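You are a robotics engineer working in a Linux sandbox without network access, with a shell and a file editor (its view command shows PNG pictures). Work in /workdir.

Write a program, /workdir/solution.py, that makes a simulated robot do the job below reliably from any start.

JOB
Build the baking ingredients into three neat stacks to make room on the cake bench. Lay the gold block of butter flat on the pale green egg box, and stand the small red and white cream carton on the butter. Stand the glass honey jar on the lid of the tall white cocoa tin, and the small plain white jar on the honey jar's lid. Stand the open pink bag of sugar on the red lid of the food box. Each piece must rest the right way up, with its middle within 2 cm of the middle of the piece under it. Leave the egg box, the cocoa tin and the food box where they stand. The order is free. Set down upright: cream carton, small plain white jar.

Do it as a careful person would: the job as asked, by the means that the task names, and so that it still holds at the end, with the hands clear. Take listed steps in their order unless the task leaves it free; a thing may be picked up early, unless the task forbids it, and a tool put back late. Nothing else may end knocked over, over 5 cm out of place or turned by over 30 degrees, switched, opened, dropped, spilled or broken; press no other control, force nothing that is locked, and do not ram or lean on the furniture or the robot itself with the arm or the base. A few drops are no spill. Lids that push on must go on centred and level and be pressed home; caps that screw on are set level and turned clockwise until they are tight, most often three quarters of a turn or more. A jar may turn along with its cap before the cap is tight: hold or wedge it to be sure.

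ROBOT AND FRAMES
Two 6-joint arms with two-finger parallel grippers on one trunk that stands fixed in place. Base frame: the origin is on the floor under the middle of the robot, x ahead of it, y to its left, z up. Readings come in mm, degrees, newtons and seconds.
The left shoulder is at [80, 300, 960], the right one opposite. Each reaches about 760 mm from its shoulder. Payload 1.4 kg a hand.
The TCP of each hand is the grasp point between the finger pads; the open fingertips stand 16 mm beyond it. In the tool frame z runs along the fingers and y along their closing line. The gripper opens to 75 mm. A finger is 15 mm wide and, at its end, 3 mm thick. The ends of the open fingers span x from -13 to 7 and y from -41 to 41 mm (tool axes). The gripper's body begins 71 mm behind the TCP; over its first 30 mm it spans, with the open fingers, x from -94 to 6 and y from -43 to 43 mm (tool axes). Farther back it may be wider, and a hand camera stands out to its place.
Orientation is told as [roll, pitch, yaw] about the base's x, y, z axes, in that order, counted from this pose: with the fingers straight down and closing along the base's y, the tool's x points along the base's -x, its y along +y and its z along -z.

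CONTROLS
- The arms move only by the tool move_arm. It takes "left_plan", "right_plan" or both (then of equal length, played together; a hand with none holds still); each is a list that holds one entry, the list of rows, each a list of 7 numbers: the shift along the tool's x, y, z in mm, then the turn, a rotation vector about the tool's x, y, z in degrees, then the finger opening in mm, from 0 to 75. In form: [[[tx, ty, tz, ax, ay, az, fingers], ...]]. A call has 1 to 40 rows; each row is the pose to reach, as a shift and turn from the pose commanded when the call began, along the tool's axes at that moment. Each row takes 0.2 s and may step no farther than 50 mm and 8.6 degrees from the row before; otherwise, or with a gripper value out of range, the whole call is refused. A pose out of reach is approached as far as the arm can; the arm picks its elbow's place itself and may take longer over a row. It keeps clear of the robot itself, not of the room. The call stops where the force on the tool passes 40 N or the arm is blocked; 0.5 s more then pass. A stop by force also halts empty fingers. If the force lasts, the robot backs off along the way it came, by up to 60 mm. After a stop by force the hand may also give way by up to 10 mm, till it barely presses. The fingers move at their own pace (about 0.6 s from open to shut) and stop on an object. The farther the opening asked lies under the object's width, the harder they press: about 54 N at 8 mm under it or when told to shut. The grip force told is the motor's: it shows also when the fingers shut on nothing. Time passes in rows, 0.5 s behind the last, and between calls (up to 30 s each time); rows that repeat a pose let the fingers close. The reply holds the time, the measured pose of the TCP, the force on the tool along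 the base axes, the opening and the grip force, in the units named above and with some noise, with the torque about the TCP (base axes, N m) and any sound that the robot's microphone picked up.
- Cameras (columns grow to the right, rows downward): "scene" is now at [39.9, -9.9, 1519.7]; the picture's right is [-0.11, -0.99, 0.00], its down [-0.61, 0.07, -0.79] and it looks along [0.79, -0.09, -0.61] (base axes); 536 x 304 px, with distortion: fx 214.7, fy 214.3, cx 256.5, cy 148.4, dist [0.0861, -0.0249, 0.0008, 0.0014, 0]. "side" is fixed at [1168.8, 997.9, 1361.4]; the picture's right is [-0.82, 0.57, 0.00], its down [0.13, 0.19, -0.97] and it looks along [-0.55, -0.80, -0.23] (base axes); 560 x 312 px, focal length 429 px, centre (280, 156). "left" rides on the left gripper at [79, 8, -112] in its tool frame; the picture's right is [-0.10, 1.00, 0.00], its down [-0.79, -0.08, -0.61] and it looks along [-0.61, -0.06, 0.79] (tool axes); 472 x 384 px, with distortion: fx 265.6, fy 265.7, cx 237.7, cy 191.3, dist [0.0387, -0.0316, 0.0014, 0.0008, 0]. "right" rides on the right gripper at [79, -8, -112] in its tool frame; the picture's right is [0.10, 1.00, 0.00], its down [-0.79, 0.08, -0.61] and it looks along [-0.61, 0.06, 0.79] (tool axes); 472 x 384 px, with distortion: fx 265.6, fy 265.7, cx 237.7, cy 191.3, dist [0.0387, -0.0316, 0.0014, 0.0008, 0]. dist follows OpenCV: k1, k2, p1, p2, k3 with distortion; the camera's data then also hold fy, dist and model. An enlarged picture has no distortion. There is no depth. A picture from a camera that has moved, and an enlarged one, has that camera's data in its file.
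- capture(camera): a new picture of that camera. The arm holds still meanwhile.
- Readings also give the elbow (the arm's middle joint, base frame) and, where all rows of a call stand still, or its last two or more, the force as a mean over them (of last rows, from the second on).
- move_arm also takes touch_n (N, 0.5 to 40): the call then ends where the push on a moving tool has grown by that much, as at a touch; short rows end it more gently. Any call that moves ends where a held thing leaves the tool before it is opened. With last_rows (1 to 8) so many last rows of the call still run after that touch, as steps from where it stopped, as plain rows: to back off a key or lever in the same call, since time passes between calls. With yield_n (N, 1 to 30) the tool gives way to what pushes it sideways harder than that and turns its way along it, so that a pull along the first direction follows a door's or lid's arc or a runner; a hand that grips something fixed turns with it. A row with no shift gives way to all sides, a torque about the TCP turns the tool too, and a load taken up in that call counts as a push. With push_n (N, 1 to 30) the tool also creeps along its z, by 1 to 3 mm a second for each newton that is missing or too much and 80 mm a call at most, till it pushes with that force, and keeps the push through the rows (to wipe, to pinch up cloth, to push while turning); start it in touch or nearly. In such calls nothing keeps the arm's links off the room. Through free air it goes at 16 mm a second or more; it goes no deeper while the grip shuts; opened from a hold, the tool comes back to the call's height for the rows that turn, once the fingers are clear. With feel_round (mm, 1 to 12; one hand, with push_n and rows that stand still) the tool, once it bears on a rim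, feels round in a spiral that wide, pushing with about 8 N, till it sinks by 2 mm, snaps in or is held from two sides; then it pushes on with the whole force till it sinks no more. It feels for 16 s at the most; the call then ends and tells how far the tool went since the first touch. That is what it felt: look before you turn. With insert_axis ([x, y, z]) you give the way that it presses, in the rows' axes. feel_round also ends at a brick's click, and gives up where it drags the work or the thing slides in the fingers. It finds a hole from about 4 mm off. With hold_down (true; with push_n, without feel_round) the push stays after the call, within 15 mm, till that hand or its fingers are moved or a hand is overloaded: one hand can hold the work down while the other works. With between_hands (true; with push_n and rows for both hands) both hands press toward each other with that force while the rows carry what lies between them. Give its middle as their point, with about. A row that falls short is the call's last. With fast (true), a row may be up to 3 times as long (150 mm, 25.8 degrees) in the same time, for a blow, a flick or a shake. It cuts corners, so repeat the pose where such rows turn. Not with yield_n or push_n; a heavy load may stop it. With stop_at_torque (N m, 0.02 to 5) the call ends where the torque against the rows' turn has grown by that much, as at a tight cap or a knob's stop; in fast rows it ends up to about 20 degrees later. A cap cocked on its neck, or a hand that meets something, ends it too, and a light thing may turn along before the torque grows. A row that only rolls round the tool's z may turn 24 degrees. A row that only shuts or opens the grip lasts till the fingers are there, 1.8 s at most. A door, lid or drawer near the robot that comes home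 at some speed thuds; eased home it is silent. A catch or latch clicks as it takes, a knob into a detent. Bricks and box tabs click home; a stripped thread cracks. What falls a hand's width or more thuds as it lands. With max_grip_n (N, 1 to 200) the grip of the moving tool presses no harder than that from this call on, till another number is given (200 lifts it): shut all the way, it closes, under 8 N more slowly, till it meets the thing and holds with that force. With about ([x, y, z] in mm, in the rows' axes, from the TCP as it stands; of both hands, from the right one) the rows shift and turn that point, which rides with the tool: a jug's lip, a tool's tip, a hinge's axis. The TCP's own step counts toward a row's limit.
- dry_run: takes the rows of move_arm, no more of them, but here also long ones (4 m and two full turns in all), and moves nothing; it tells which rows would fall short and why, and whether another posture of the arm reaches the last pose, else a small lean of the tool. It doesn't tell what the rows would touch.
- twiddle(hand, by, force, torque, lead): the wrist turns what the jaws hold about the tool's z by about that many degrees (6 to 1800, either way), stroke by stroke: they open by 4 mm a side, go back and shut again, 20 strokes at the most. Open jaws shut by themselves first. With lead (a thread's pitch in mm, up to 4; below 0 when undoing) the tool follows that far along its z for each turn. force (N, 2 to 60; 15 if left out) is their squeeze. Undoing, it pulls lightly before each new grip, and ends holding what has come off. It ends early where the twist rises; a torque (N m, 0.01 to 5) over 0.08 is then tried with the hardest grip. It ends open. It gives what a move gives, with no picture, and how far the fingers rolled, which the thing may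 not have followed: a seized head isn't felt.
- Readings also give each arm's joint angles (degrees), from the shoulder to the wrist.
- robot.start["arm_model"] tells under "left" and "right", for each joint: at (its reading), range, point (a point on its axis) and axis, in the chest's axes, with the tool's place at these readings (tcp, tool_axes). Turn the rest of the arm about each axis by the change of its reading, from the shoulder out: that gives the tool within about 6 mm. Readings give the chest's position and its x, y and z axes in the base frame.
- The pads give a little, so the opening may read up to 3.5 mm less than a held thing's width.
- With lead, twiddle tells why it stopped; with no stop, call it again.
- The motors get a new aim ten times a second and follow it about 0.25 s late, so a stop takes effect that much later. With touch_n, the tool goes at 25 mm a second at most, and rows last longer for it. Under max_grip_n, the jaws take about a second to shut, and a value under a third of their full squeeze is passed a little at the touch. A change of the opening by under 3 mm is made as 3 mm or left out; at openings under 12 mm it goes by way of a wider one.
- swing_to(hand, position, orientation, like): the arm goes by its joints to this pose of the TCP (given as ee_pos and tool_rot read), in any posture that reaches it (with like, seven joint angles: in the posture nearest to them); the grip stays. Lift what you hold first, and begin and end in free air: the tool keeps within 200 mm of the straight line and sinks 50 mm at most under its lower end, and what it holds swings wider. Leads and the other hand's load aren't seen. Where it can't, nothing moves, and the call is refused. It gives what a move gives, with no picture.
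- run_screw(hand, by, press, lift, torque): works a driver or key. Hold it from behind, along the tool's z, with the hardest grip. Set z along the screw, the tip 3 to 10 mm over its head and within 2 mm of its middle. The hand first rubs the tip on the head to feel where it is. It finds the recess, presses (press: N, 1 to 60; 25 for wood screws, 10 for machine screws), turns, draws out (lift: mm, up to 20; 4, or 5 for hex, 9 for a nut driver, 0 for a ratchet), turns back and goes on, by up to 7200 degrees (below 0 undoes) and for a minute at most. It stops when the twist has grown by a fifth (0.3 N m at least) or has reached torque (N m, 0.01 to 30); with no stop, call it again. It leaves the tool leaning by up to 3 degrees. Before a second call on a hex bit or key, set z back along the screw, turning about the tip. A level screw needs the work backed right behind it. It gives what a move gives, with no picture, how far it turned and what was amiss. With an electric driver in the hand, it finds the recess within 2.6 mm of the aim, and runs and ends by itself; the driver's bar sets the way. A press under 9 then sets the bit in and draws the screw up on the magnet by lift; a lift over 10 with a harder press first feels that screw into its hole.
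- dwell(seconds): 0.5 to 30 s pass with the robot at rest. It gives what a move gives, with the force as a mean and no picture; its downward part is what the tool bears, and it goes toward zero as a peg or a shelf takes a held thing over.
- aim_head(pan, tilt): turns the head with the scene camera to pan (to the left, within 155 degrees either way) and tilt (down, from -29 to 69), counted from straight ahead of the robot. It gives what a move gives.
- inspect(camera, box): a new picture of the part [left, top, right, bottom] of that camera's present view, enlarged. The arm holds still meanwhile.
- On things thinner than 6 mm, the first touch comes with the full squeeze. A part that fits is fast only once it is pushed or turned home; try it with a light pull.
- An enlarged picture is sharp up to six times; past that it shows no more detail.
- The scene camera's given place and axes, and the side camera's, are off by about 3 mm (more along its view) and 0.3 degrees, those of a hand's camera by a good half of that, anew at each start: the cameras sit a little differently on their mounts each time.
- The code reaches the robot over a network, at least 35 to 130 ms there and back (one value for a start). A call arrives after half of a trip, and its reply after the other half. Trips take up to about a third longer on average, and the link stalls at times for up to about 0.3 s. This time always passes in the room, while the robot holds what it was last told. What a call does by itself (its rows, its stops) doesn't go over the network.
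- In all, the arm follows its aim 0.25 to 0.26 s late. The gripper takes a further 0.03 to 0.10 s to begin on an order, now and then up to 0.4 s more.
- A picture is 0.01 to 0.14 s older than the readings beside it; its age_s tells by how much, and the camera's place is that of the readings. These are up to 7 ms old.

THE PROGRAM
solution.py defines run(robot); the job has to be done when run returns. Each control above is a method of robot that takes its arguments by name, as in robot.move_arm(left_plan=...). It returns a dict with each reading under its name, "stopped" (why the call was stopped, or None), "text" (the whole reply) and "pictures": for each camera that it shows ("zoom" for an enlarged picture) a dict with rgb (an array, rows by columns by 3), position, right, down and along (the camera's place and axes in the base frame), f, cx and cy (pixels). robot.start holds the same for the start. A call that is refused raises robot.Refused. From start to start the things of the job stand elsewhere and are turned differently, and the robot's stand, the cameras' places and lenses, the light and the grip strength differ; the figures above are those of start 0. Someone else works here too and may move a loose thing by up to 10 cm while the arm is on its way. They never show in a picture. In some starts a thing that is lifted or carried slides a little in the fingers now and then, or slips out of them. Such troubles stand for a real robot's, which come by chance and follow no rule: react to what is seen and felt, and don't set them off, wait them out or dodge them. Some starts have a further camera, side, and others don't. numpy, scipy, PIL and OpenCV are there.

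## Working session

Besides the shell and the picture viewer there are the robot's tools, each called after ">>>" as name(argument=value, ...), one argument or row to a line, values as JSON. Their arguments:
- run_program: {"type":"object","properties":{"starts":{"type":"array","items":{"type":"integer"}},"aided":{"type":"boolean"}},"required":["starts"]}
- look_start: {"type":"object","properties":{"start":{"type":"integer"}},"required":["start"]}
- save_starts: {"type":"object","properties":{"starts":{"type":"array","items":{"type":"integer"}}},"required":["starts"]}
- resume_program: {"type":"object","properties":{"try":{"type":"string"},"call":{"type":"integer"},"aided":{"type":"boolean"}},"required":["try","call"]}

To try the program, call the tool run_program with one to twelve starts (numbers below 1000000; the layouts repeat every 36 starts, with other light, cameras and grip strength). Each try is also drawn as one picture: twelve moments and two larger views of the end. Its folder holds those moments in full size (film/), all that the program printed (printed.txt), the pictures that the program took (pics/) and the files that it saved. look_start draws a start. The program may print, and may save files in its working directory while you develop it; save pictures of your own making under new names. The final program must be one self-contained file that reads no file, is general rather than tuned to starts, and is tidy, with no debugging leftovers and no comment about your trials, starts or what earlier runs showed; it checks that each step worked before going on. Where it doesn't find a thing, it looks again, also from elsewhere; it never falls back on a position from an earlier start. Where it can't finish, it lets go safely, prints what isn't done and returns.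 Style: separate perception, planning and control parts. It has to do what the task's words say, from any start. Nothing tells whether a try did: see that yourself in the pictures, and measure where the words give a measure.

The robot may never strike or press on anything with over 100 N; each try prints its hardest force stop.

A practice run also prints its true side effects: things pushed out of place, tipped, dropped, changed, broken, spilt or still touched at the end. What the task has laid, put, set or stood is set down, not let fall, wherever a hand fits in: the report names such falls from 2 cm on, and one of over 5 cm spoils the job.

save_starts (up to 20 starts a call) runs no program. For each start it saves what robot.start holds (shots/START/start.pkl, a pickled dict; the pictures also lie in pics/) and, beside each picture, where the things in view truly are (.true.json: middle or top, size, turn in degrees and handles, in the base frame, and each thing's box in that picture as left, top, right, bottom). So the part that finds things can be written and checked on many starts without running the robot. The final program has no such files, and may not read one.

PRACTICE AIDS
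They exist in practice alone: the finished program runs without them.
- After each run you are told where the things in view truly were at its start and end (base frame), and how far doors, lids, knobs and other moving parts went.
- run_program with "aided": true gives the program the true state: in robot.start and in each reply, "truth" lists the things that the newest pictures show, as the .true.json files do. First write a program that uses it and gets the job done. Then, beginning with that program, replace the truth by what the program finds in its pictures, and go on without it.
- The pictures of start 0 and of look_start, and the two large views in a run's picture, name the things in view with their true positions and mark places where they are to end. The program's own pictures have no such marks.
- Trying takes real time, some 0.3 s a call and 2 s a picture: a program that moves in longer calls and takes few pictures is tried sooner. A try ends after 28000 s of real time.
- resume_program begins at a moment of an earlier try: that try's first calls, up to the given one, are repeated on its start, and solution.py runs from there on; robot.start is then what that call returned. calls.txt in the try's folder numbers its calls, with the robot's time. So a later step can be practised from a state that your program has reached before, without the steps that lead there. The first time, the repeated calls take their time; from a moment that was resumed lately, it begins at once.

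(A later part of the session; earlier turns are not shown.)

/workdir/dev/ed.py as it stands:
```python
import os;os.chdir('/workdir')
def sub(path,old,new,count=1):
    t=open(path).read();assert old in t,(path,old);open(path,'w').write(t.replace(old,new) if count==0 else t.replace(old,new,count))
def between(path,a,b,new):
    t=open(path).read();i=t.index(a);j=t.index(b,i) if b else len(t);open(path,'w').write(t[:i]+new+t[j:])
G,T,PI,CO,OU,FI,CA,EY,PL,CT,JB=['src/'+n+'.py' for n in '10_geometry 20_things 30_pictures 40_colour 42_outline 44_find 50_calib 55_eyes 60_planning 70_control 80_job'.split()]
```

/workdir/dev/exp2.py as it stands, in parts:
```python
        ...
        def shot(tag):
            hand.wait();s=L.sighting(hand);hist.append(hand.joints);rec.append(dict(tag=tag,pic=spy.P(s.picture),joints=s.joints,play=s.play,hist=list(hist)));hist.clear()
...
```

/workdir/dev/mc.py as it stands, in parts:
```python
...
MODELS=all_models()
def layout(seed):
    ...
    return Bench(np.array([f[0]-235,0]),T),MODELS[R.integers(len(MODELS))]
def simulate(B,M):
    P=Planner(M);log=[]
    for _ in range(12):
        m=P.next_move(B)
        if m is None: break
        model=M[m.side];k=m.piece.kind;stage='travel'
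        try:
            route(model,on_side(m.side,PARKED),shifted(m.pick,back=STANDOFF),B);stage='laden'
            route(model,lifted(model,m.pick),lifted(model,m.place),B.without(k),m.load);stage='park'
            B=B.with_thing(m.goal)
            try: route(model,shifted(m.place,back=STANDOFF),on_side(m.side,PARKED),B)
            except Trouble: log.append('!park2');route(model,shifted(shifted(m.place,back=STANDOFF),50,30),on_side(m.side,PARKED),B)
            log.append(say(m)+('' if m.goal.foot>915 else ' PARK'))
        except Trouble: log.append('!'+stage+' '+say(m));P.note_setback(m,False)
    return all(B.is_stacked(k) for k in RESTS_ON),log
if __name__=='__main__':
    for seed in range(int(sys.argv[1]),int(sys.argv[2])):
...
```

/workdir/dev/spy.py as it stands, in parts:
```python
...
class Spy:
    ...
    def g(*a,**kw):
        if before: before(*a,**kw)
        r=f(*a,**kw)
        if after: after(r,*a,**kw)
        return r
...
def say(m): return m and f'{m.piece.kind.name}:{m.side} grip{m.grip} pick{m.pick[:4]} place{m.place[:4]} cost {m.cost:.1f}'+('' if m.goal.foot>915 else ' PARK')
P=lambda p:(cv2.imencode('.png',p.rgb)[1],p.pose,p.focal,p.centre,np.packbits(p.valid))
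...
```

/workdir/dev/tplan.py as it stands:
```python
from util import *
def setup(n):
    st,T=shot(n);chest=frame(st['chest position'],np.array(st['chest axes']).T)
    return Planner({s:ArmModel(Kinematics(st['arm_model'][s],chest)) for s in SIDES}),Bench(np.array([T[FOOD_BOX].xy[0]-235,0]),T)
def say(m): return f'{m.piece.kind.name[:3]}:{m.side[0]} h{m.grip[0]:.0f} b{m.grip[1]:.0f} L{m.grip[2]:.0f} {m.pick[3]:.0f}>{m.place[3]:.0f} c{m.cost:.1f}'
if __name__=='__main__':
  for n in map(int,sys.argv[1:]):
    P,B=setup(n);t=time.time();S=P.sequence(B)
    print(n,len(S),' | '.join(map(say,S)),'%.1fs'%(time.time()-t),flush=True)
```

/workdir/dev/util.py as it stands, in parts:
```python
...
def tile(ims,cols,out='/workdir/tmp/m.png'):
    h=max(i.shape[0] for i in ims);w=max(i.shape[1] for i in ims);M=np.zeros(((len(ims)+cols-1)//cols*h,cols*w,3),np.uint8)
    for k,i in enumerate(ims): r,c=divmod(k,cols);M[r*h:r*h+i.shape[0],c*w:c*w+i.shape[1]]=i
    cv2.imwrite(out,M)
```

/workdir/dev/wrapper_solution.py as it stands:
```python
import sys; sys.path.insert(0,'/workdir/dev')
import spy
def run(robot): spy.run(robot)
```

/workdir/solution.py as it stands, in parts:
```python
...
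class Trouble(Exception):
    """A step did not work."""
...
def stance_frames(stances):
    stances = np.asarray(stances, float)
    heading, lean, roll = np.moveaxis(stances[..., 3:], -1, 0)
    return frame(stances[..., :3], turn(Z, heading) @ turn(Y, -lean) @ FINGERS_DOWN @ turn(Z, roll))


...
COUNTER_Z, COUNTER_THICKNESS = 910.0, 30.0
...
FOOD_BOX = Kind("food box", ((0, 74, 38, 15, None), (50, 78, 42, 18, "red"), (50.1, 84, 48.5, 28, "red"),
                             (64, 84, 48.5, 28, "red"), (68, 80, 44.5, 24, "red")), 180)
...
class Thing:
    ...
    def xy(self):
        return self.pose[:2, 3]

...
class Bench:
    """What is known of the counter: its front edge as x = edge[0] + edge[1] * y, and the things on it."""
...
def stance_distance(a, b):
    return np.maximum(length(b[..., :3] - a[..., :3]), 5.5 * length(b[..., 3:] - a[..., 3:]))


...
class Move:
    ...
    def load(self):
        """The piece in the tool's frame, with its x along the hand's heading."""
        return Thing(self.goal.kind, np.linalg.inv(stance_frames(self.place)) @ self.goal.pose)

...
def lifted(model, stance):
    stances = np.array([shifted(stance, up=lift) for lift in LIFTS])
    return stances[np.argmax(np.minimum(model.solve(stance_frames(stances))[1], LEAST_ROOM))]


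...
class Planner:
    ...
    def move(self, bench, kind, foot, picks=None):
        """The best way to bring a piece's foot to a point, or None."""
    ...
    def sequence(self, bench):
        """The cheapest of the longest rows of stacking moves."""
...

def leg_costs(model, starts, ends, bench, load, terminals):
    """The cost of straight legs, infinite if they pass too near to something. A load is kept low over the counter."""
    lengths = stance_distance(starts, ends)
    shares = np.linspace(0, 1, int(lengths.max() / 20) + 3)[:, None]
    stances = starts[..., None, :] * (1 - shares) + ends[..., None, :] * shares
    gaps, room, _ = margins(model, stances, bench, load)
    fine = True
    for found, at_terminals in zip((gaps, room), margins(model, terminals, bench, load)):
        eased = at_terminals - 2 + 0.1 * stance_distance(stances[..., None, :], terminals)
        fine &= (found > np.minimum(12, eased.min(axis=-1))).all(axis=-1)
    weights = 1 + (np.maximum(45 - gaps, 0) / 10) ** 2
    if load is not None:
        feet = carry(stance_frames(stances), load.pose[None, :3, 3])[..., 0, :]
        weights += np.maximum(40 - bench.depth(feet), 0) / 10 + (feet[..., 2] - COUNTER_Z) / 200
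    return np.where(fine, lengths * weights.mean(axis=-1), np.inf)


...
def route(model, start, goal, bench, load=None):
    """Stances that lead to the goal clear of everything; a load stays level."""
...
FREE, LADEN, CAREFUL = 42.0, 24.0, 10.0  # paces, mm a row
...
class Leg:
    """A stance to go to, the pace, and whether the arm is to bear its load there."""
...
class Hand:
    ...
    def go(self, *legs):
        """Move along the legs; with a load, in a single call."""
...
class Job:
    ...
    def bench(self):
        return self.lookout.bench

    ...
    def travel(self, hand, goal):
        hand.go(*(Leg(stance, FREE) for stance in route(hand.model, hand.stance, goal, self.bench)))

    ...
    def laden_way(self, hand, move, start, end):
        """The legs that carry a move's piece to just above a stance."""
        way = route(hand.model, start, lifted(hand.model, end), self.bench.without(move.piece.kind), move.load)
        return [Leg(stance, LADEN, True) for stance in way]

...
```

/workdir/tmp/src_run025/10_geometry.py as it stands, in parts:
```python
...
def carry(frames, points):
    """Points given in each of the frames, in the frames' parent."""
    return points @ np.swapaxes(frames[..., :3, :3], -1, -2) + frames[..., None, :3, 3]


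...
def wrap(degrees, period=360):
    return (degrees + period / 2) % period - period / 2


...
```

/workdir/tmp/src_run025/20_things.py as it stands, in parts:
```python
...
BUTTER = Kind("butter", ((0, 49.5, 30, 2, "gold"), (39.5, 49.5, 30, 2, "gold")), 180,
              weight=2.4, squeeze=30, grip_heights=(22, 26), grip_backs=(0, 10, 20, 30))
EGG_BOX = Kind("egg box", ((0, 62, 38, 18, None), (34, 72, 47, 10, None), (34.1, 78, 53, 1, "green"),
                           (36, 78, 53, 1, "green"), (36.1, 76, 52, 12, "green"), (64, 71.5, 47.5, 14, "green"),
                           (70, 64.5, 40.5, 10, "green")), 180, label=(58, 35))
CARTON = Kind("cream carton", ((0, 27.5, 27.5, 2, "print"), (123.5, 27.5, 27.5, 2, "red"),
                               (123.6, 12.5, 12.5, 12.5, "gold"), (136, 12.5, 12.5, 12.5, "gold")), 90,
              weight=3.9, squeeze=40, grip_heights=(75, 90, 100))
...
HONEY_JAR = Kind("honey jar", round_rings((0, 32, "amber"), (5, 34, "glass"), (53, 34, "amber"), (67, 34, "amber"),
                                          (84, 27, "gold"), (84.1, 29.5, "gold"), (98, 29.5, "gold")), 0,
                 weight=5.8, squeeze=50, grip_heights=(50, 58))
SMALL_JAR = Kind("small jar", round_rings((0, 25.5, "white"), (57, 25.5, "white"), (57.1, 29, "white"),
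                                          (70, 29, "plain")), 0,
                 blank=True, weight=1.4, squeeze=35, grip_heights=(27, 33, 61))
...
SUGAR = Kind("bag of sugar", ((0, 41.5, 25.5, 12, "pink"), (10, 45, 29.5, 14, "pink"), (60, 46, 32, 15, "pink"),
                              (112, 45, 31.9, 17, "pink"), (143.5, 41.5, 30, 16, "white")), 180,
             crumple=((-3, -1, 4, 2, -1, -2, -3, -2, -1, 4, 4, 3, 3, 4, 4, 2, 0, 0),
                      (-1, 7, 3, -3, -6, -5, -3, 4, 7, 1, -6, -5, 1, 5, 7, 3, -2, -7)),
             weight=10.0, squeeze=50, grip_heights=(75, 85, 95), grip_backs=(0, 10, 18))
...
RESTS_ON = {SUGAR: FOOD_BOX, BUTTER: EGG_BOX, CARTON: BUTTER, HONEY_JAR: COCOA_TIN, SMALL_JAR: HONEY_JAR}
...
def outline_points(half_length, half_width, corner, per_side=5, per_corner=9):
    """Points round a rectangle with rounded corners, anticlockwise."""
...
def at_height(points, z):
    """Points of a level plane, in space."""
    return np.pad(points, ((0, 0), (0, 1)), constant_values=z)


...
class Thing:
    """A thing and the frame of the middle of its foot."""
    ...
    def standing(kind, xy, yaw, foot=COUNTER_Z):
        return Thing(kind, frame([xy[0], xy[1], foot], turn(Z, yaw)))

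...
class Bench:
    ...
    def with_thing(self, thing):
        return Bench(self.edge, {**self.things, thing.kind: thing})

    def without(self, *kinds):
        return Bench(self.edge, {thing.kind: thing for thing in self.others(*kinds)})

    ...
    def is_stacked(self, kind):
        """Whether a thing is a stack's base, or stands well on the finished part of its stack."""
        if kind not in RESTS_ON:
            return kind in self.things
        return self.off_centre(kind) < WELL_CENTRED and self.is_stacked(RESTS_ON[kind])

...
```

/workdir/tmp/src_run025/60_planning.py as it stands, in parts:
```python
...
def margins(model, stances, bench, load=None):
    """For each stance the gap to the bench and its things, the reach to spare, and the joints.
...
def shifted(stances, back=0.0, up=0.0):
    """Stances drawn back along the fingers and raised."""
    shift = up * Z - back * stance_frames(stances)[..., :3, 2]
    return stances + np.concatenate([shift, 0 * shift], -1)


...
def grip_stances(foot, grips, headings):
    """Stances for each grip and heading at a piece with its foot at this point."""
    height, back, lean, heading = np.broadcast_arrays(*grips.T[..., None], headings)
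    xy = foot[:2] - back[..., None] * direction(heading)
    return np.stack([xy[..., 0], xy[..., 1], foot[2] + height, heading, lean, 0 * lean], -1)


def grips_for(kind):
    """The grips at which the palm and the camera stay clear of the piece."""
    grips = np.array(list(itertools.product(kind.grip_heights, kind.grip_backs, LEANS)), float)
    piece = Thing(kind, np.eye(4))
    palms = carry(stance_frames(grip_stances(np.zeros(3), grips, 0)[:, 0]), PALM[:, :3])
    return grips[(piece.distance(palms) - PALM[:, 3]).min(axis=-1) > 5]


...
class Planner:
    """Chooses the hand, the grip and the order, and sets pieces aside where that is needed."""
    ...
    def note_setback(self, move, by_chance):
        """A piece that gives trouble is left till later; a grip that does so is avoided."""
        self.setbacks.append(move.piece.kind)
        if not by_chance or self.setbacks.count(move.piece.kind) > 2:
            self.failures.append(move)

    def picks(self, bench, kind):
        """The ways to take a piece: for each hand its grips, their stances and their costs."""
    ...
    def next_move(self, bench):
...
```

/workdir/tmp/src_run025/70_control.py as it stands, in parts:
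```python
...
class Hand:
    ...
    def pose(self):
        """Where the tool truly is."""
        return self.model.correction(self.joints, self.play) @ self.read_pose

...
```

View /workdir/tmp/m.png

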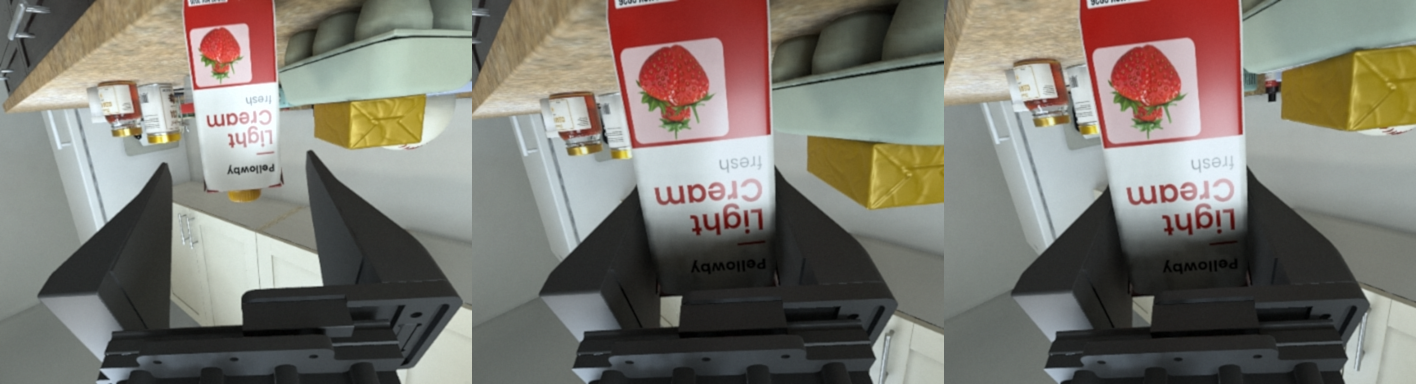

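```bash
cd /workdir/runs; for f in */log.txt; do grep -H -B3 -A1 "left the tool" $f | grep -E "truth|stopped|fingers \(75|SLIDE" | sed -E 's/err\[.*//; s/the commanded pose.*//' | cut -c1-190; done; echo; cat */log.txt | grep SLIDE | awk '{for(i=1;i<=NF;i++) if($i=="true") print $(i-2),$(i-1),$(i+2)}' | awk '($2>3||$2<-3)' | sort | uniq -c | head -40
```

```text
010_start5/log.txt-      truth honey jar: [530.0, -219.0, 972.0] -> [565.0, -307.0, 944.0] foot 902.0 yaw 27.0 tilt 90
010_start5/log.txt-      truth small jar: [530.0, -330.0, 943.0] -> [513.0, -340.0, 943.0] foot 910.0 yaw -89.0 tilt 0
010_start5/log.txt:      ! stopped stopped in row 8 (right hand): the held thing left the tool; 
010_start5/log.txt:Trouble: the right arm stopped: stopped in row 8 (right hand): the held thing left the tool; 
010_start5/log.txt-[ 308.8 #225]  fingers (75.0,) {} r at[ 542.4 -220.8 1182.8] 
019_start5/log.txt-      truth butter: [505.0, 24.0, 930.0] -> [505.0, 26.0, 930.0] foot 910.0 yaw 0.0 tilt 0
019_start5/log.txt-      truth butter: [505.0, 26.0, 930.0] -> [504.0, 28.0, 930.0] foot 910.0 yaw -1.0 tilt 0
019_start5/log.txt:      ! stopped stopped in row 10 (left hand): the held thing left the tool; 
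019_start5/log.txt:Trouble: the left arm stopped: stopped in row 10 (left hand): the held thing left the tool; 
020_start9/log.txt-      truth bag of sugar: [597.0, -46.0, 979.0] -> [592.0, -44.0, 979.0] foot 910.0 yaw 0.0 tilt 0
020_start9/log.txt:      ! stopped stopped in row 13 (left hand): the held thing left the tool; 
020_start9/log.txt:Trouble: the left arm stopped: stopped in row 13 (left hand): the held thing left the tool; 
021_start12/log.txt-      truth honey jar: [411.0, -228.0, 958.0] -> [421.0, -238.0, 958.0] foot 910.0 yaw 58.0 tilt 0
021_start12/log.txt:      ! stopped stopped in row 14 (right hand): the held thing left the tool; 
021_start18/log.txt-      truth small jar: [580.0, -330.0, 943.0] -> [577.0, -407.0, 943.0] foot 910.0 yaw 20.0 tilt 0
021_start18/log.txt-      truth cocoa tin: [685.0, -320.0, 973.0] -> [688.0, -323.0, 973.0] foot 910.0 yaw -105.0 tilt 0
021_start18/log.txt:      ! stopped stopped in row 18 (right hand): the held thing left the tool; 
023_start5/log.txt-      truth honey jar: [534.0, -219.0, 958.0] -> [537.0, -218.0, 958.0] foot 910.0 yaw 9.0 tilt 0
023_start5/log.txt:      ! stopped stopped in row 11 (right hand): the held thing left the tool; 
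023_start9/log.txt-      truth bag of sugar: [597.0, -46.0, 979.0] -> [592.0, -46.0, 979.0] foot 910.0 yaw -1.0 tilt 0
023_start9/log.txt:      ! stopped stopped in row 13 (left hand): the held thing left the tool; 
023_start9/log.txt-      truth cream carton: [530.0, 268.0, 977.0] -> [541.0, 265.0, 976.0] foot 910.0 yaw 137.0 tilt 0
023_start9/log.txt:      ! stopped stopped in row 12 (left hand): the held thing left the tool; 
024_start41/log.txt-      truth bag of sugar: [527.0, -98.0, 979.0] -> [528.0, -95.0, 979.0] foot 910.0 yaw 1.0 tilt 0
024_start41/log.txt:      ! stopped stopped in row 13 (right hand): the held thing left the tool; 
024_start41/log.txt-[ 239.9 #140]  fingers (75.0,) {} r at[ 528.2  -92.2 1140.8] 
024_start41/log.txt-      truth honey jar: [534.0, -219.0, 958.0] -> [537.0, -219.0, 958.0] foot 910.0 yaw 10.0 tilt 0
024_start41/log.txt:      ! stopped stopped in row 12 (right hand): the held thing left the tool; 
024_start41/log.txt-[ 364.1 #225]  fingers (75.0,) {} r at[ 553.1 -217.5 1053.2] 
024_start44/log.txt-[ 318.5 #172] SLIDE cream carton 0 true foot-held -5.1 tilt 1
024_start44/log.txt-      truth cream carton: [504.0, 256.0, 1018.0] -> [513.0, 254.0, 976.0] foot 910.0 yaw -18.0 tilt 0
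024_start44/log.txt:      ! stopped stopped in row 4 (left hand): the held thing left the tool; 
024_start44/log.txt-[ 324.4 #175]  fingers (75.0,) {} l at[ 503.4  246.4 1116.9] 
024_start9/log.txt-      truth bag of sugar: [597.0, -46.0, 979.0] -> [589.0, -48.0, 979.0] foot 910.0 yaw -1.0 tilt 0
024_start9/log.txt:      ! stopped stopped in row 13 (left hand): the held thing left the tool; 
024_start9/log.txt-[ 217.7 #117]  fingers (75.0,) {} l at[ 559.9  -33.5 1153.1] 
024_start9/log.txt:      ! stopped stopped in row 11 (left hand): the held thing left the tool; 
024_start9/log.txt-[ 306.1 #176]  fingers (75.0,) {} l at[532.8 147.4 995.6] 

      1 butter 10 -1.2
      1 butter 22 -2.5
      1 butter 52 -2.2
      1 butter 6 -5.5
      1 carton 10 -14.2
      1 carton 6 -9.5
      1 jar -7 -1.3
      1 jar -7 -2.9
      1 jar -8 -1.9
      1 jar -8 -4.6
      1 jar 16 -3.2
      1 jar 18 -1.6
      1 jar 4 1.2
      1 jar 42 -2.8
      1 jar 49 -0.6
      1 jar 9 -6.2
```

```bash
cd /workdir/dev && export OMP_NUM_THREADS=1 && wc -l ../tmp/mc1.txt; grep -E 'FAIL|!' ../tmp/mc1.txt | cut -c1-300; grep -c PARK ../tmp/mc1.txt; cat > t18.py <<'EOF'
from mc import *
def plot(B,name='/workdir/tmp/m.png',paths=()):
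    im=np.full((520,900,3),255,np.uint8);px=lambda p:np.stack([450-p[...,1],880-p[...,0]],-1).round().astype(np.int32)
    cv2.line(im,tuple(px(np.array([B.edge[0],450])).tolist()),tuple(px(np.array([B.edge[0],-450])).tolist()),(0,0,0))
    for k,t in B.things.items():
        cv2.polylines(im,[px(carry(t.pose,at_height(outline_points(*k.footprint),0)))],True,(200,0,0));cv2.putText(im,k.name[:5],tuple((px(t.xy)-[20,0]).tolist()),0,.45,(0,0,0))
    for p in paths:
        cv2.polylines(im,[px(p)],False,(0,0,255))
        for q in p: cv2.putText(im,f'{q[2]-910:.0f}',tuple(px(q).tolist()),0,.4,(0,100,0))
    return im
if __name__=='__main__':
  ims=[]
  for seed in map(int,sys.argv[1:]):
    B,M=layout(seed);P=Planner(M);ims.append(plot(B))
    print(seed,B.edge,{k.name[:3]:(t.xy,round(t.yaw)) for k,t in B.things.items()})
    for k in RESTS_ON: print('  ',k.name,{s:round(v[2].min(),1) for s,v in P.picks(B,k).items()})
  tile(ims,2)
EOF
timeout 200 python3 t18.py 2
```

```text
47 ../tmp/mc1.txt
19 OK 36s hon:r h50 b0 L70 12>6 c0.0 | bag:r h75 b0 L85 0>24 c1.6 | !laden but:l h26 b0 L45 0>-6 c4.1 | but:l h26 b0 L75 0>-60 c4.7 | cre:l h75 b0 L70 -23>-6 c0.4 | sma:r h27 b0 L80 0>6 c2.0
51 FAIL 69s hon:r h50 b0 L70 24>12 c0.0 | bag:r h75 b0 L85 0>30 c1.9 | sma:r h27 b0 L75 0>12 c1.7 | cre:r h75 b0 L65 57>48 c0.2 PARK | !laden but:l h26 b0 L30 0>0 c6.9 | !laden but:l h26 b0 L30 0>0 c14.9 | !laden but:l h26 b0 L30 0>0 c22.9 | !laden but:l h26 b0 L30 0>0 c30.9 | !laden but:l h26 b0 L3
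11
2 [472.4   0. ] {'foo': (array([707.4, -91.2]), 90), 'sma': (array([ 577.4, -331.2]), 0), 'egg': (array([561.2, 179.8]), 131), 'coc': (array([ 671.9, -401.6]), 0), 'bag': (array([533.5, -97.2]), 0), 'but': (array([642.9,  54.9]), 0), 'hon': (array([ 535.1, -232.5]), 0), 'cre': (array([504.8,  79.4]), 163)}
   bag of sugar {'left': np.float64(2.1), 'right': np.float64(0.8)}
   butter {}
   cream carton {'left': np.float64(0.2), 'right': np.float64(4.2)}
   honey jar {'left': np.float64(2.1), 'right': np.float64(0.0)}
   small jar {'right': np.float64(1.2)}
```

View /workdir/tmp/m.png

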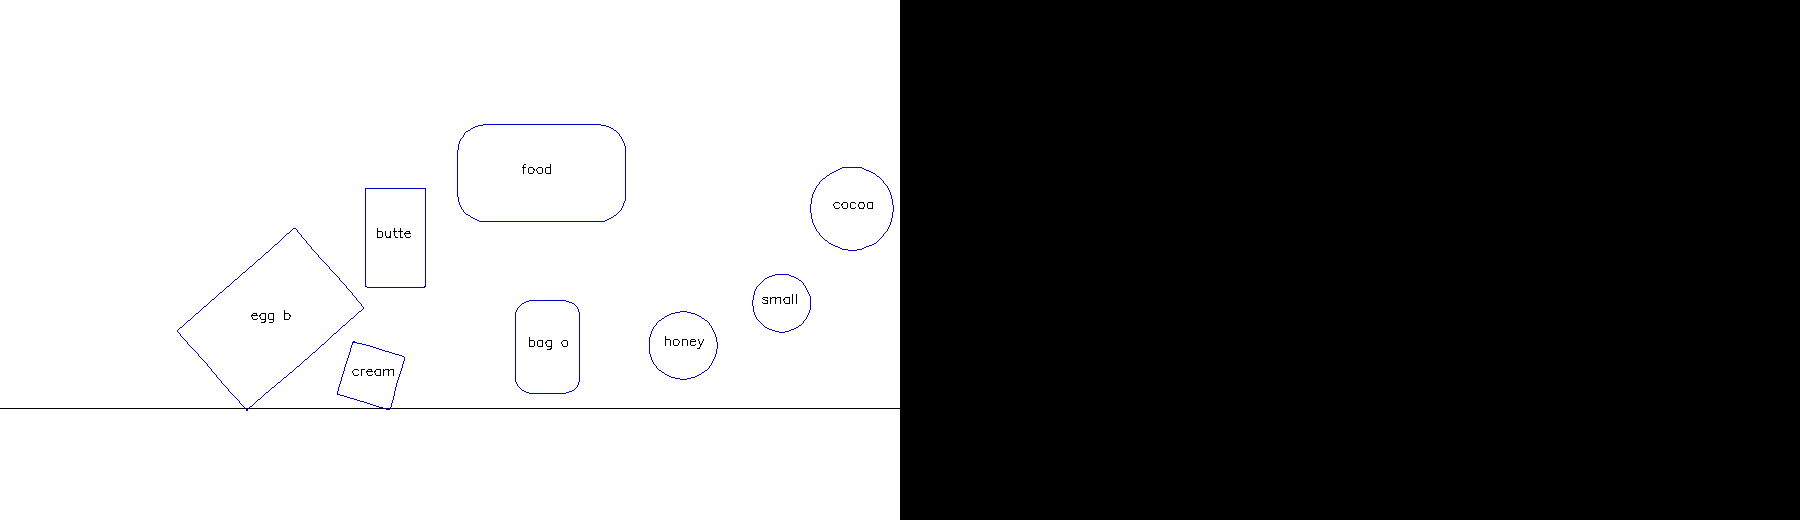

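```bash
cd /workdir/dev && export OMP_NUM_THREADS=1 && cat > t19.py <<'EOF'
from t18 import *
seed=int(sys.argv[1]);B,M=layout(seed);B=B.without(CARTON)
for k in (SUGAR,HONEY_JAR,SMALL_JAR): s=B.things[RESTS_ON[k]];B=B.with_thing(Thing.standing(k,s.xy,0,s.top))
k=BUTTER;piece=B.things[k];grips=grips_for(k);print(piece.xy,piece.yaw,B.things[EGG_BOX].xy)
for side,m in M.items():
    st=grip_stances(piece.pose[:3,3],grips,np.array([wrap(piece.yaw,180)]))[:,0]
    R=[margins(m,shifted(st,*a),B.without(k))[:2] for a in ((0,0),(0,16),(0,38),(0,110),(24,0),(48,0),(80,0))]
    for i in range(len(grips)):
        if grips[i][0]==26 and grips[i][1] in (0,20) and grips[i][2]<=60: print(side[0],grips[i],'gap',np.array([r[0][i] for r in R]).round(),'room',np.array([r[1][i] for r in R]).round())
EOF
timeout 200 python3 t19.py 2;timeout 200 python3 t19.py 51
```

```text
[642.9  54.9] 0.0 [561.2 179.8]
l [26.  0.  0.] gap [0. 0. 0. 0. 0. 0. 0.] room [-184. -189. -196. -225. -192. -200. -213.]
l [26.  0. 10.] gap [0. 0. 0. 0. 0. 0. 0.] room [-148. -153. -161. -192. -152. -158. -166.]
l [26.  0. 20.] gap [0. 0. 0. 0. 0. 0. 0.] room [-110. -115. -124. -156. -111. -113. -117.]
l [26.  0. 30.] gap [0. 0. 0. 0. 0. 0. 0.] room [ -70.  -76.  -85. -118.  -68.  -67.  -67.]
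l [26.  0. 40.] gap [0. 0. 0. 0. 0. 0. 0.] room [-31. -37. -45. -78. -25. -20. -15.]
l [26.  0. 45.] gap [ 0.  0.  0.  0.  0. -1.  5.] room [-11. -17. -26. -58.  -3.   3.  11.]
l [26.  0. 50.] gap [-14.  -2.   0.   0. -12.  -5.  -0.] room [  8.   2.  -6. -38.  18.  26.  36.]
l [26.  0. 55.] gap [-18.  -4.   9.   0. -16.  -7.  -6.] room [ 26.  21.  13. -18.  38.  49.  61.]
l [26.  0. 60.] gap [-23.  -7.   6.  61. -19. -10.  -9.] room [44. 39. 32.  1. 58. 70. 86.]
l [26. 20.  0.] gap [0. 0. 0. 0. 0. 0. 0.] room [-166. -171. -179. -209. -174. -183. -196.]
l [26. 20. 10.] gap [0. 0. 0. 0. 0. 0. 0.] room [-130. -136. -144. -176. -135. -141. -150.]
l [26. 20. 20.] gap [0. 0. 0. 0. 0. 0. 0.] room [ -93.  -98. -107. -140.  -94.  -97. -101.]
l [26. 20. 30.] gap [0. 0. 0. 0. 0. 0. 0.] room [ -54.  -60.  -69. -102.  -52.  -51.  -51.]
l [26. 20. 40.] gap [0. 0. 0. 0. 0. 0. 1.] room [-14. -20. -29. -63.  -9.  -4.   0.]
l [26. 20. 45.] gap [-14.   0.   0.   0.  -7.  -4.  -3.] room [  5.  -1.  -9. -43.  13.  19.  26.]
l [26. 20. 50.] gap [-15. -11.   8.   0. -12.  -8.  -5.] room [ 24.  19.  10. -23.  34.  42.  51.]
l [26. 20. 55.] gap [-18. -14.   6.   0. -16. -10.  -3.] room [43. 37. 29. -3. 54. 64. 76.]
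l [26. 20. 60.] gap [-23. -18.   4.  62. -17.  -8.  -4.] room [ 61.  56.  48.  16.  74.  86. 101.]
r [26.  0.  0.] gap [0. 0. 0. 0. 0. 0. 0.] room [-230. -235. -242. -270. -238. -246. -257.]
r [26.  0. 10.] gap [0. 0. 0. 0. 0. 0. 0.] room [-197. -202. -209. -238. -201. -206. -214.]
r [26.  0. 20.] gap [0. 0. 0. 0. 0. 0. 0.] room [-161. -166. -174. -204. -162. -164. -168.]
r [26.  0. 30.] gap [0. 0. 0. 0. 0. 0. 0.] room [-125. -130. -138. -169. -123. -121. -121.]
r [26.  0. 40.] gap [0. 0. 0. 0. 0. 0. 0.] room [ -88.  -93. -101. -132.  -83.  -78.  -74.]
r [26.  0. 45.] gap [0. 0. 0. 0. 0. 0. 0.] room [ -70.  -75.  -83. -113.  -63.  -57.  -50.]
r [26.  0. 50.] gap [0. 0. 0. 0. 0. 0. 0.] room [-52. -57. -65. -94. -43. -35. -27.]
r [26.  0. 55.] gap [0. 0. 0. 0. 0. 0. 0.] room [-35. -39. -47. -75. -24. -15.  -4.]
r [26.  0. 60.] gap [  0.   0.   0.   0.   0. -10.  -9.] room [-18. -22. -29. -57.  -6.   5.  19.]
r [26. 20.  0.] gap [0. 0. 0. 0. 0. 0. 0.] room [-214. -219. -226. -254. -221. -229. -241.]
r [26. 20. 10.] gap [0. 0. 0. 0. 0. 0. 0.] room [-180. -186. -193. -223. -185. -190. -199.]
r [26. 20. 20.] gap [0. 0. 0. 0. 0. 0. 0.] room [-145. -151. -159. -190. -147. -149. -154.]
r [26. 20. 30.] gap [0. 0. 0. 0. 0. 0. 0.] room [-109. -115. -123. -154. -108. -107. -107.]
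r [26. 20. 40.] gap [0. 0. 0. 0. 0. 0. 0.] room [ -73.  -78.  -87. -118.  -68.  -64.  -60.]
r [26. 20. 45.] gap [0. 0. 0. 0. 0. 0. 0.] room [-55. -60. -68. -99. -48. -43. -37.]
r [26. 20. 50.] gap [0. 0. 0. 0. 0. 0. 0.] room [-37. -42. -50. -80. -29. -21. -13.]
r [26. 20. 55.] gap [ 0.  0.  0.  0.  0.  0. -3.] room [-20. -25. -32. -62. -10.  -1.   9.]
r [26. 20. 60.] gap [  0.   0.   0.   0. -17.  -8.  -4.] room [ -3.  -8. -15. -43.   8.  19.  32.]
[584.5 174.7] 0.0 [530.3 306.4]
l [26.  0.  0.] gap [0. 0. 0. 0. 0. 0. 0.] room [ -74.  -80.  -89. -123.  -84.  -94. -108.]
l [26.  0. 10.] gap [0. 0. 0. 0. 0. 0. 0.] room [-38. -44. -54. -90. -44. -51. -62.]
l [26.  0. 20.] gap [9. 0. 0. 0. 0. 0. 0.] room [  1.  -6. -16. -55.  -2.  -6. -13.]
l [26.  0. 30.] gap [ 8. 21. 33.  0. 16. 24. 29.] room [ 42.  35.  24. -16.  42.  42.  39.]
l [26.  0. 40.] gap [-1. 12. 27. 65.  7. 16. 18.] room [83. 76. 65. 24. 88. 91. 93.]
l [26.  0. 45.] gap [-5.  8. 24. 68.  3. 10. 12.] room [104.  97.  86.  45. 110. 115. 120.]
l [26.  0. 50.] gap [-8.  3. 21. 71. -0.  4.  8.] room [124. 117. 107.  66. 133. 140. 147.]
l [26.  0. 55.] gap [-10.  -2.  17.  75.  -4.  -3.   5.] room [144. 137. 127.  87. 155. 164. 174.]
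l [26.  0. 60.] gap [-12.  -7.  14.  71. -11. -10.  -1.] room [164. 157. 147. 108. 176. 181. 170.]
l [26. 20.  0.] gap [0. 0. 0. 0. 0. 0. 0.] room [ -56.  -62.  -72. -107.  -66.  -76.  -91.]
l [26. 20. 10.] gap [0. 0. 0. 0. 0. 0. 0.] room [-20. -27. -37. -74. -27. -34. -46.]
l [26. 20. 20.] gap [ 7. 15. 27.  0. 15. 22. 26.] room [ 19.  11.   1. -39.  15.  11.   3.]
l [26. 20. 30.] gap [ 1.  9. 25.  0.  7. 14. 18.] room [59. 51. 40. -1. 59. 58. 54.]
l [26. 20. 40.] gap [-6.  4. 20. 66. -2.  4.  9.] room [100.  93.  81.  39. 104. 107. 108.]
l [26. 20. 45.] gap [-10.   1.  17.  66.  -7.  -0.   5.] room [121. 113. 102.  60. 127. 131. 135.]
l [26. 20. 50.] gap [-14.  -1.  13.  67. -12.  -3.   0.] room [141. 134. 123.  81. 149. 156. 162.]
l [26. 20. 55.] gap [-18.  -3.  10.  68. -15.  -5.   2.] room [161. 154. 143. 101. 171. 180. 180.]
l [26. 20. 60.] gap [-23.  -7.   6.  68. -17.  -7.   1.] room [181. 174. 163. 122. 177. 168. 158.]
r [26.  0.  0.] gap [0. 0. 0. 0. 0. 0. 0.] room [-225. -229. -237. -264. -232. -240. -252.]
r [26.  0. 10.] gap [0. 0. 0. 0. 0. 0. 0.] room [-196. -201. -209. -238. -201. -207. -215.]
r [26.  0. 20.] gap [0. 0. 0. 0. 0. 0. 0.] room [-166. -171. -179. -209. -168. -172. -177.]
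r [26.  0. 30.] gap [0. 0. 0. 0. 0. 0. 0.] room [-135. -141. -149. -179. -135. -136. -138.]
r [26.  0. 40.] gap [0. 0. 0. 0. 0. 0. 0.] room [-104. -110. -118. -148. -102. -100.  -99.]
r [26.  0. 45.] gap [0. 0. 0. 0. 0. 0. 0.] room [ -89.  -94. -102. -132.  -85.  -82.  -79.]
r [26.  0. 50.] gap [0. 0. 0. 0. 0. 0. 0.] room [ -73.  -78.  -86. -115.  -68.  -64.  -60.]
r [26.  0. 55.] gap [0. 0. 0. 0. 0. 0. 0.] room [-58. -63. -70. -99. -51. -46. -40.]
r [26.  0. 60.] gap [0. 0. 0. 0. 0. 0. 0.] room [-43. -47. -54. -82. -35. -28. -21.]
r [26. 20.  0.] gap [0. 0. 0. 0. 0. 0. 0.] room [-210. -215. -223. -251. -218. -226. -238.]
r [26. 20. 10.] gap [0. 0. 0. 0. 0. 0. 0.] room [-182. -188. -195. -225. -187. -193. -202.]
r [26. 20. 20.] gap [0. 0. 0. 0. 0. 0. 0.] room [-153. -159. -167. -197. -156. -159. -165.]
r [26. 20. 30.] gap [0. 0. 0. 0. 0. 0. 0.] room [-123. -129. -137. -168. -123. -124. -127.]
r [26. 20. 40.] gap [0. 0. 0. 0. 0. 0. 0.] room [ -93.  -98. -106. -137.  -90.  -89.  -89.]
r [26. 20. 45.] gap [0. 0. 0. 0. 0. 0. 0.] room [ -77.  -83.  -91. -121.  -74.  -71.  -70.]
r [26. 20. 50.] gap [0. 0. 0. 0. 0. 0. 0.] room [ -62.  -67.  -75. -105.  -57.  -54.  -50.]
r [26. 20. 55.] gap [0. 0. 0. 0. 0. 0. 0.] room [-47. -52. -59. -89. -41. -36. -32.]
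r [26. 20. 60.] gap [0. 0. 0. 0. 0. 0. 0.] room [-32. -37. -44. -72. -25. -19. -13.]
```

```bash
cd /workdir && pkill -f mc.py; cp dev/wrapper_solution.py solution.py; cat > /tmp/e.py <<'EOF'
import sys; sys.path.insert(0,'/workdir/dev')
from ed import *
between(PL,'def leg_costs(',None,'''class Router:
    """Finds a way between two stances that is clear of everything. A load stays level, low and far from the edge."""

    VIA_COST = 40.0

    def __init__(self, model, start, goal, bench, load=None):
        self.model, self.bench, self.load = model, bench, load
        self.ends = np.array([start, goal], float)
        self.margins_at_ends = margins(model, self.ends, bench, load)[:2]
        self.freedom = np.array([1, 1, 1, 1, load is None, 0])
        self.random = np.random.default_rng(0)

    def way(self):
        """The stances to pass through, the goal last."""
        way = [self.ends[0], *self._rough_way(), self.ends[1]]
        for spread, i in itertools.product((40, 25, 15, 8), range(1, len(way) - 1)):
            steps = self.random.normal(size=(24, 6)) * self.freedom * [1, 1, 1, 0.2, 0.2, 0]
            trials = np.concatenate([way[i][None], way[i] + spread * steps])
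            way[i] = trials[np.argmin(self._costs(way[i - 1], trials) + self._costs(trials, way[i + 1]))]
        return way[1:]

    def _rough_way(self):
        """Up to two stances between the ends, from a scattered lot."""
        vias = np.concatenate([self.ends[:1], self._scatter()])
        extra = self.VIA_COST * (np.arange(len(vias)) > 0)
        first, last = self._costs(self.ends[0], vias) + extra, self._costs(vias, self.ends[1]) + extra
        i, j = np.nonzero(np.isfinite(first[:, None] + last))
        order = np.argsort(first[i] + 2 * stance_distance(vias[i], vias[j]) + last[j])
        for begin in range(0, len(order), 300):
            a, b = (index[order[begin:begin + 300]] for index in (i, j))
            totals = first[a] + self._costs(vias[a], vias[b]) + last[b]
            if np.isfinite(totals).any():
                return [vias[index[np.argmin(totals)]] for index in (a, b) if index[np.argmin(totals)]]
        raise Trouble("there is no clear way")

    def _scatter(self, count=600):
        """Free stances straight above both ends, and round about the line between them."""
        start, goal = self.ends
        above = [shifted(end, up=height) for end in self.ends for height in (20, 45, 70, 100, 135, 170)]
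        shares = np.clip(self.random.uniform(-0.4, 1.4, (count, 2)), 0, 1)[:, [0, 0, 1, 0, 0, 0]]
        offsets = self.random.uniform([-200, -140, 0, -20, -15, 0], [90, 140, 260, 20, 30, 0], (count, 6))
        sizes = self.random.random((count, 2))[:, [0, 0, 1, 0, 0, 0]] ** [1, 1, 2, 1, 1, 1]
        stances = np.concatenate([above, start + (goal - start) * shares + offsets * sizes * self.freedom])
        gaps, room, _ = margins(self.model, stances, self.bench, self.load)
        return stances[(gaps > 12) & (room > 8)][:80]

    def _costs(self, starts, ends):
        """The cost of straight legs, infinite if they pass too near to something or out of reach."""
        lengths = stance_distance(starts, ends)
        shares = np.linspace(0, 1, int(lengths.max() / 20) + 3)[:, None]
        stances = starts[..., None, :] * (1 - shares) + ends[..., None, :] * shares
        gaps, room, _ = margins(self.model, stances, self.bench, self.load)
        fine = True
        for found, at_ends in zip((gaps, room), self.margins_at_ends):
            eased = at_ends - 2 + 0.1 * stance_distance(stances[..., None, :], self.ends)
            fine &= (found > np.minimum(12, eased.min(axis=-1))).all(axis=-1)
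        weights = 1 + (np.maximum(45 - gaps, 0) / 8) ** 2 + (np.maximum(30 - room, 0) / 12) ** 2
        if self.load is not None:
            feet = carry(stance_frames(stances), self.load.pose[None, :3, 3])[..., 0, :]
            height, depth = feet[..., 2] - COUNTER_Z, self.bench.depth(feet)
            weights += height / 40 * (1 + np.maximum(110 - depth, 0) / 40) + np.maximum(45 - depth, 0) / 4
        return np.where(fine, lengths * weights.mean(axis=-1), np.inf)
''')
sub(JB,"hand.go(*(Leg(stance, FREE) for stance in route(hand.model, hand.stance, goal, self.bench)))","hand.go(*(Leg(stance, FREE) for stance in Router(hand.model, hand.stance, goal, self.bench).way()))")
sub(JB,'''        way = route(hand.model, start, lifted(hand.model, end), self.bench.without(move.piece.kind), move.load)
        return [Leg(stance, LADEN, True) for stance in way]''','''        router = Router(hand.model, start, lifted(hand.model, end), self.bench.without(move.piece.kind), move.load)
        return [Leg(stance, LADEN, True) for stance in router.way()]''')
sub('dev/mc.py',"def simulate(B,M):","def route(*a): return Router(*a).way()\ndef simulate(B,M):")
EOF
python3 /tmp/e.py; cd dev; export OMP_NUM_THREADS=1; cat > t20.py <<'EOF'
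from t18 import *
ims=[]
for n in map(int,sys.argv[1:]):
    st,T=shot(n);B0=B=Bench(np.array([T[FOOD_BOX].xy[0]-235,0]),T);M=MODELS[n%len(MODELS)];P=Planner(M);paths=[]
    for m in P.sequence(B):
        model=M[m.side];a=lifted(model,m.pick);k=m.piece.kind;t=time.time()
        W=np.array([a]+route(model,a,lifted(model,m.place),B.without(k),m.load));t=time.time()-t
        paths.append((stance_frames(W)@m.load.pose)[:,:3,3])
        S=np.concatenate([np.linspace(x,y,20) for x,y in zip(W,W[1:])]);g,r,_=margins(model,S,B.without(k),m.load)
        print(n,say(m),len(W),f'len {stance_distance(W[:-1],W[1:]).sum():.0f} gap {g.min():.0f} room {r.min():.0f} {t:.1f}s');B=B.with_thing(m.goal)
    ims.append(plot(B0,paths=paths)[80:])
tile(ims,2)
EOF
timeout 500 python3 t20.py 15 9 0 4
```

```text
15 bag:r h75 b0 L90 0>24 c1.6 3 len 232 gap 32 room 42 0.5s
15 but:l h26 b0 L50 0>-12 c3.9 4 len 345 gap 16 room 15 0.7s
15 hon:r h50 b0 L70 -6>12 c1.4 4 len 245 gap 20 room 29 0.5s
15 sma:r h27 b0 L80 0>12 c3.8 4 len 340 gap 10 room 20 0.6s
15 cre:l h75 b0 L65 -46>0 c2.2 4 len 273 gap 38 room 39 0.7s
9 but:l h26 b0 L80 0>48 c5.3 4 len 301 gap 17 room 23 0.5s
9 cre:l h75 b0 L75 -41>-6 c2.1 4 len 231 gap 38 room 42 0.4s
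9 hon:r h50 b0 L85 24>6 c2.3 4 len 241 gap 9 room 77 0.5s
9 bag:r h75 b18 L80 0>24 c6.1 4 len 223 gap 18 room 14 0.4s
9 sma:r h27 b0 L80 0>6 c4.9 4 len 336 gap 10 room 15 0.5s
0 hon:r h50 b0 L75 12>0 c0.0 3 len 245 gap 34 room 59 0.5s
0 bag:r h75 b0 L85 0>18 c1.1 3 len 213 gap 36 room 55 0.4s
0 but:l h26 b30 L90 0>-18 c10.5 4 len 229 gap 7 room 83 0.5s
0 sma:r h27 b0 L80 -6>0 c2.0 4 len 344 gap 10 room 30 0.5s
0 cre:l h75 b0 L65 -47>-18 c2.2 3 len 238 gap 37 room 56 0.3s
4 but:l h26 b0 L50 0>-12 c3.6 4 len 380 gap 15 room 28 0.6s
4 hon:r h50 b0 L70 12>6 c0.0 4 len 230 gap 23 room 107 0.5s
4 sma:r h27 b0 L70 0>6 c0.0 4 len 318 gap 27 room 51 0.6s
4 bag:r h75 b10 L75 0>24 c1.7 4 len 204 gap 21 room 89 0.5s
4 cre:l h75 b0 L65 1>-12 c0.5 4 len 217 gap 37 room 70 0.4s
```

View /workdir/tmp/m.png

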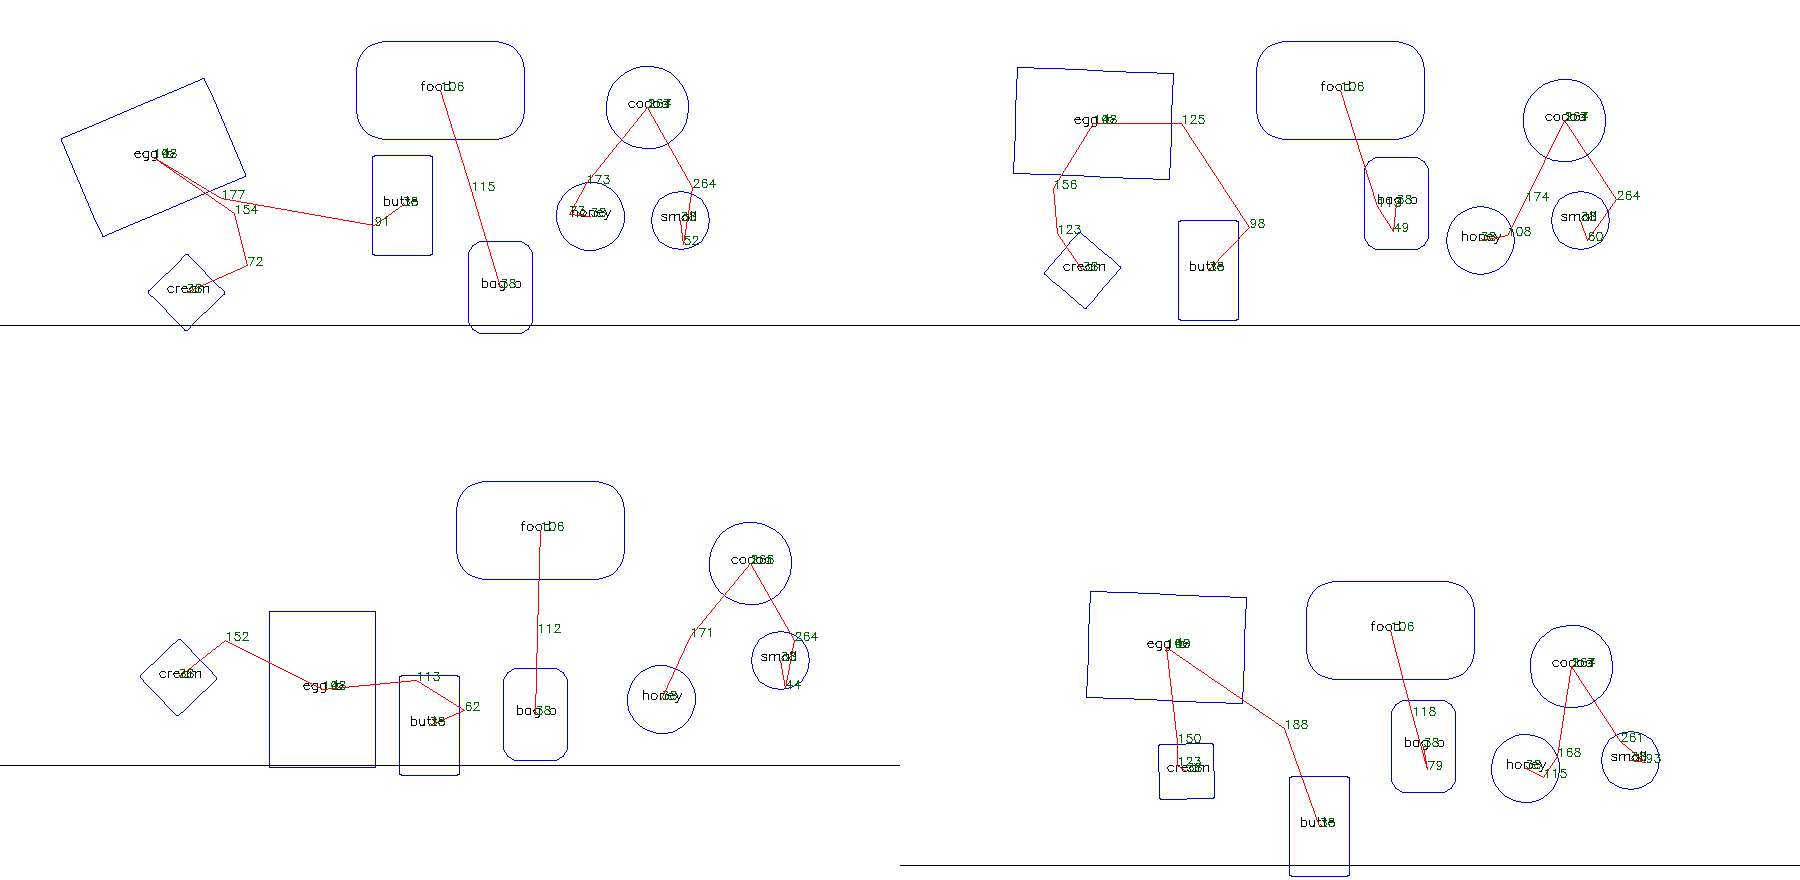

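```bash
cd /workdir/dev; export OMP_NUM_THREADS=1; python3 - <<'EOF'
from ed import *
sub('dev/mc.py',"    P=Planner(M);log=[]\n    for _ in range(12):\n        m=P.next_move(B)\n","    P=Planner(M);log=[];Q=P.sequence(B)\n    if len(Q)<5: Q=[]\n    for _ in range(9):\n        if all(B.is_stacked(k) for k in RESTS_ON): break\n        m=Q.pop(0) if Q else P.next_move(B)\n")
sub('dev/mc.py',"P.note_setback(m,False)","P.note_setback(m,False);Q=[]")
EOF
(timeout 560 python3 mc.py 51 200 > ../tmp/mc2.txt 2>&1 &) ; timeout 560 python3 mc.py 200 400 > ../tmp/mc3.txt 2>&1; cat ../tmp/mc[23].txt | wc -l;  cat ../tmp/mc[23].txt | grep -E 'FAIL|!' | cut -c1-300; cat ../tmp/mc[23].txt | grep -c PARK
```

```text
114
240 FAIL 5s hon:r h50 b0 L85 24>6 c0.1 | bag:r h75 b10 L80 0>24 c2.4 | sma:r h27 b0 L80 0>6 c2.3
7
```

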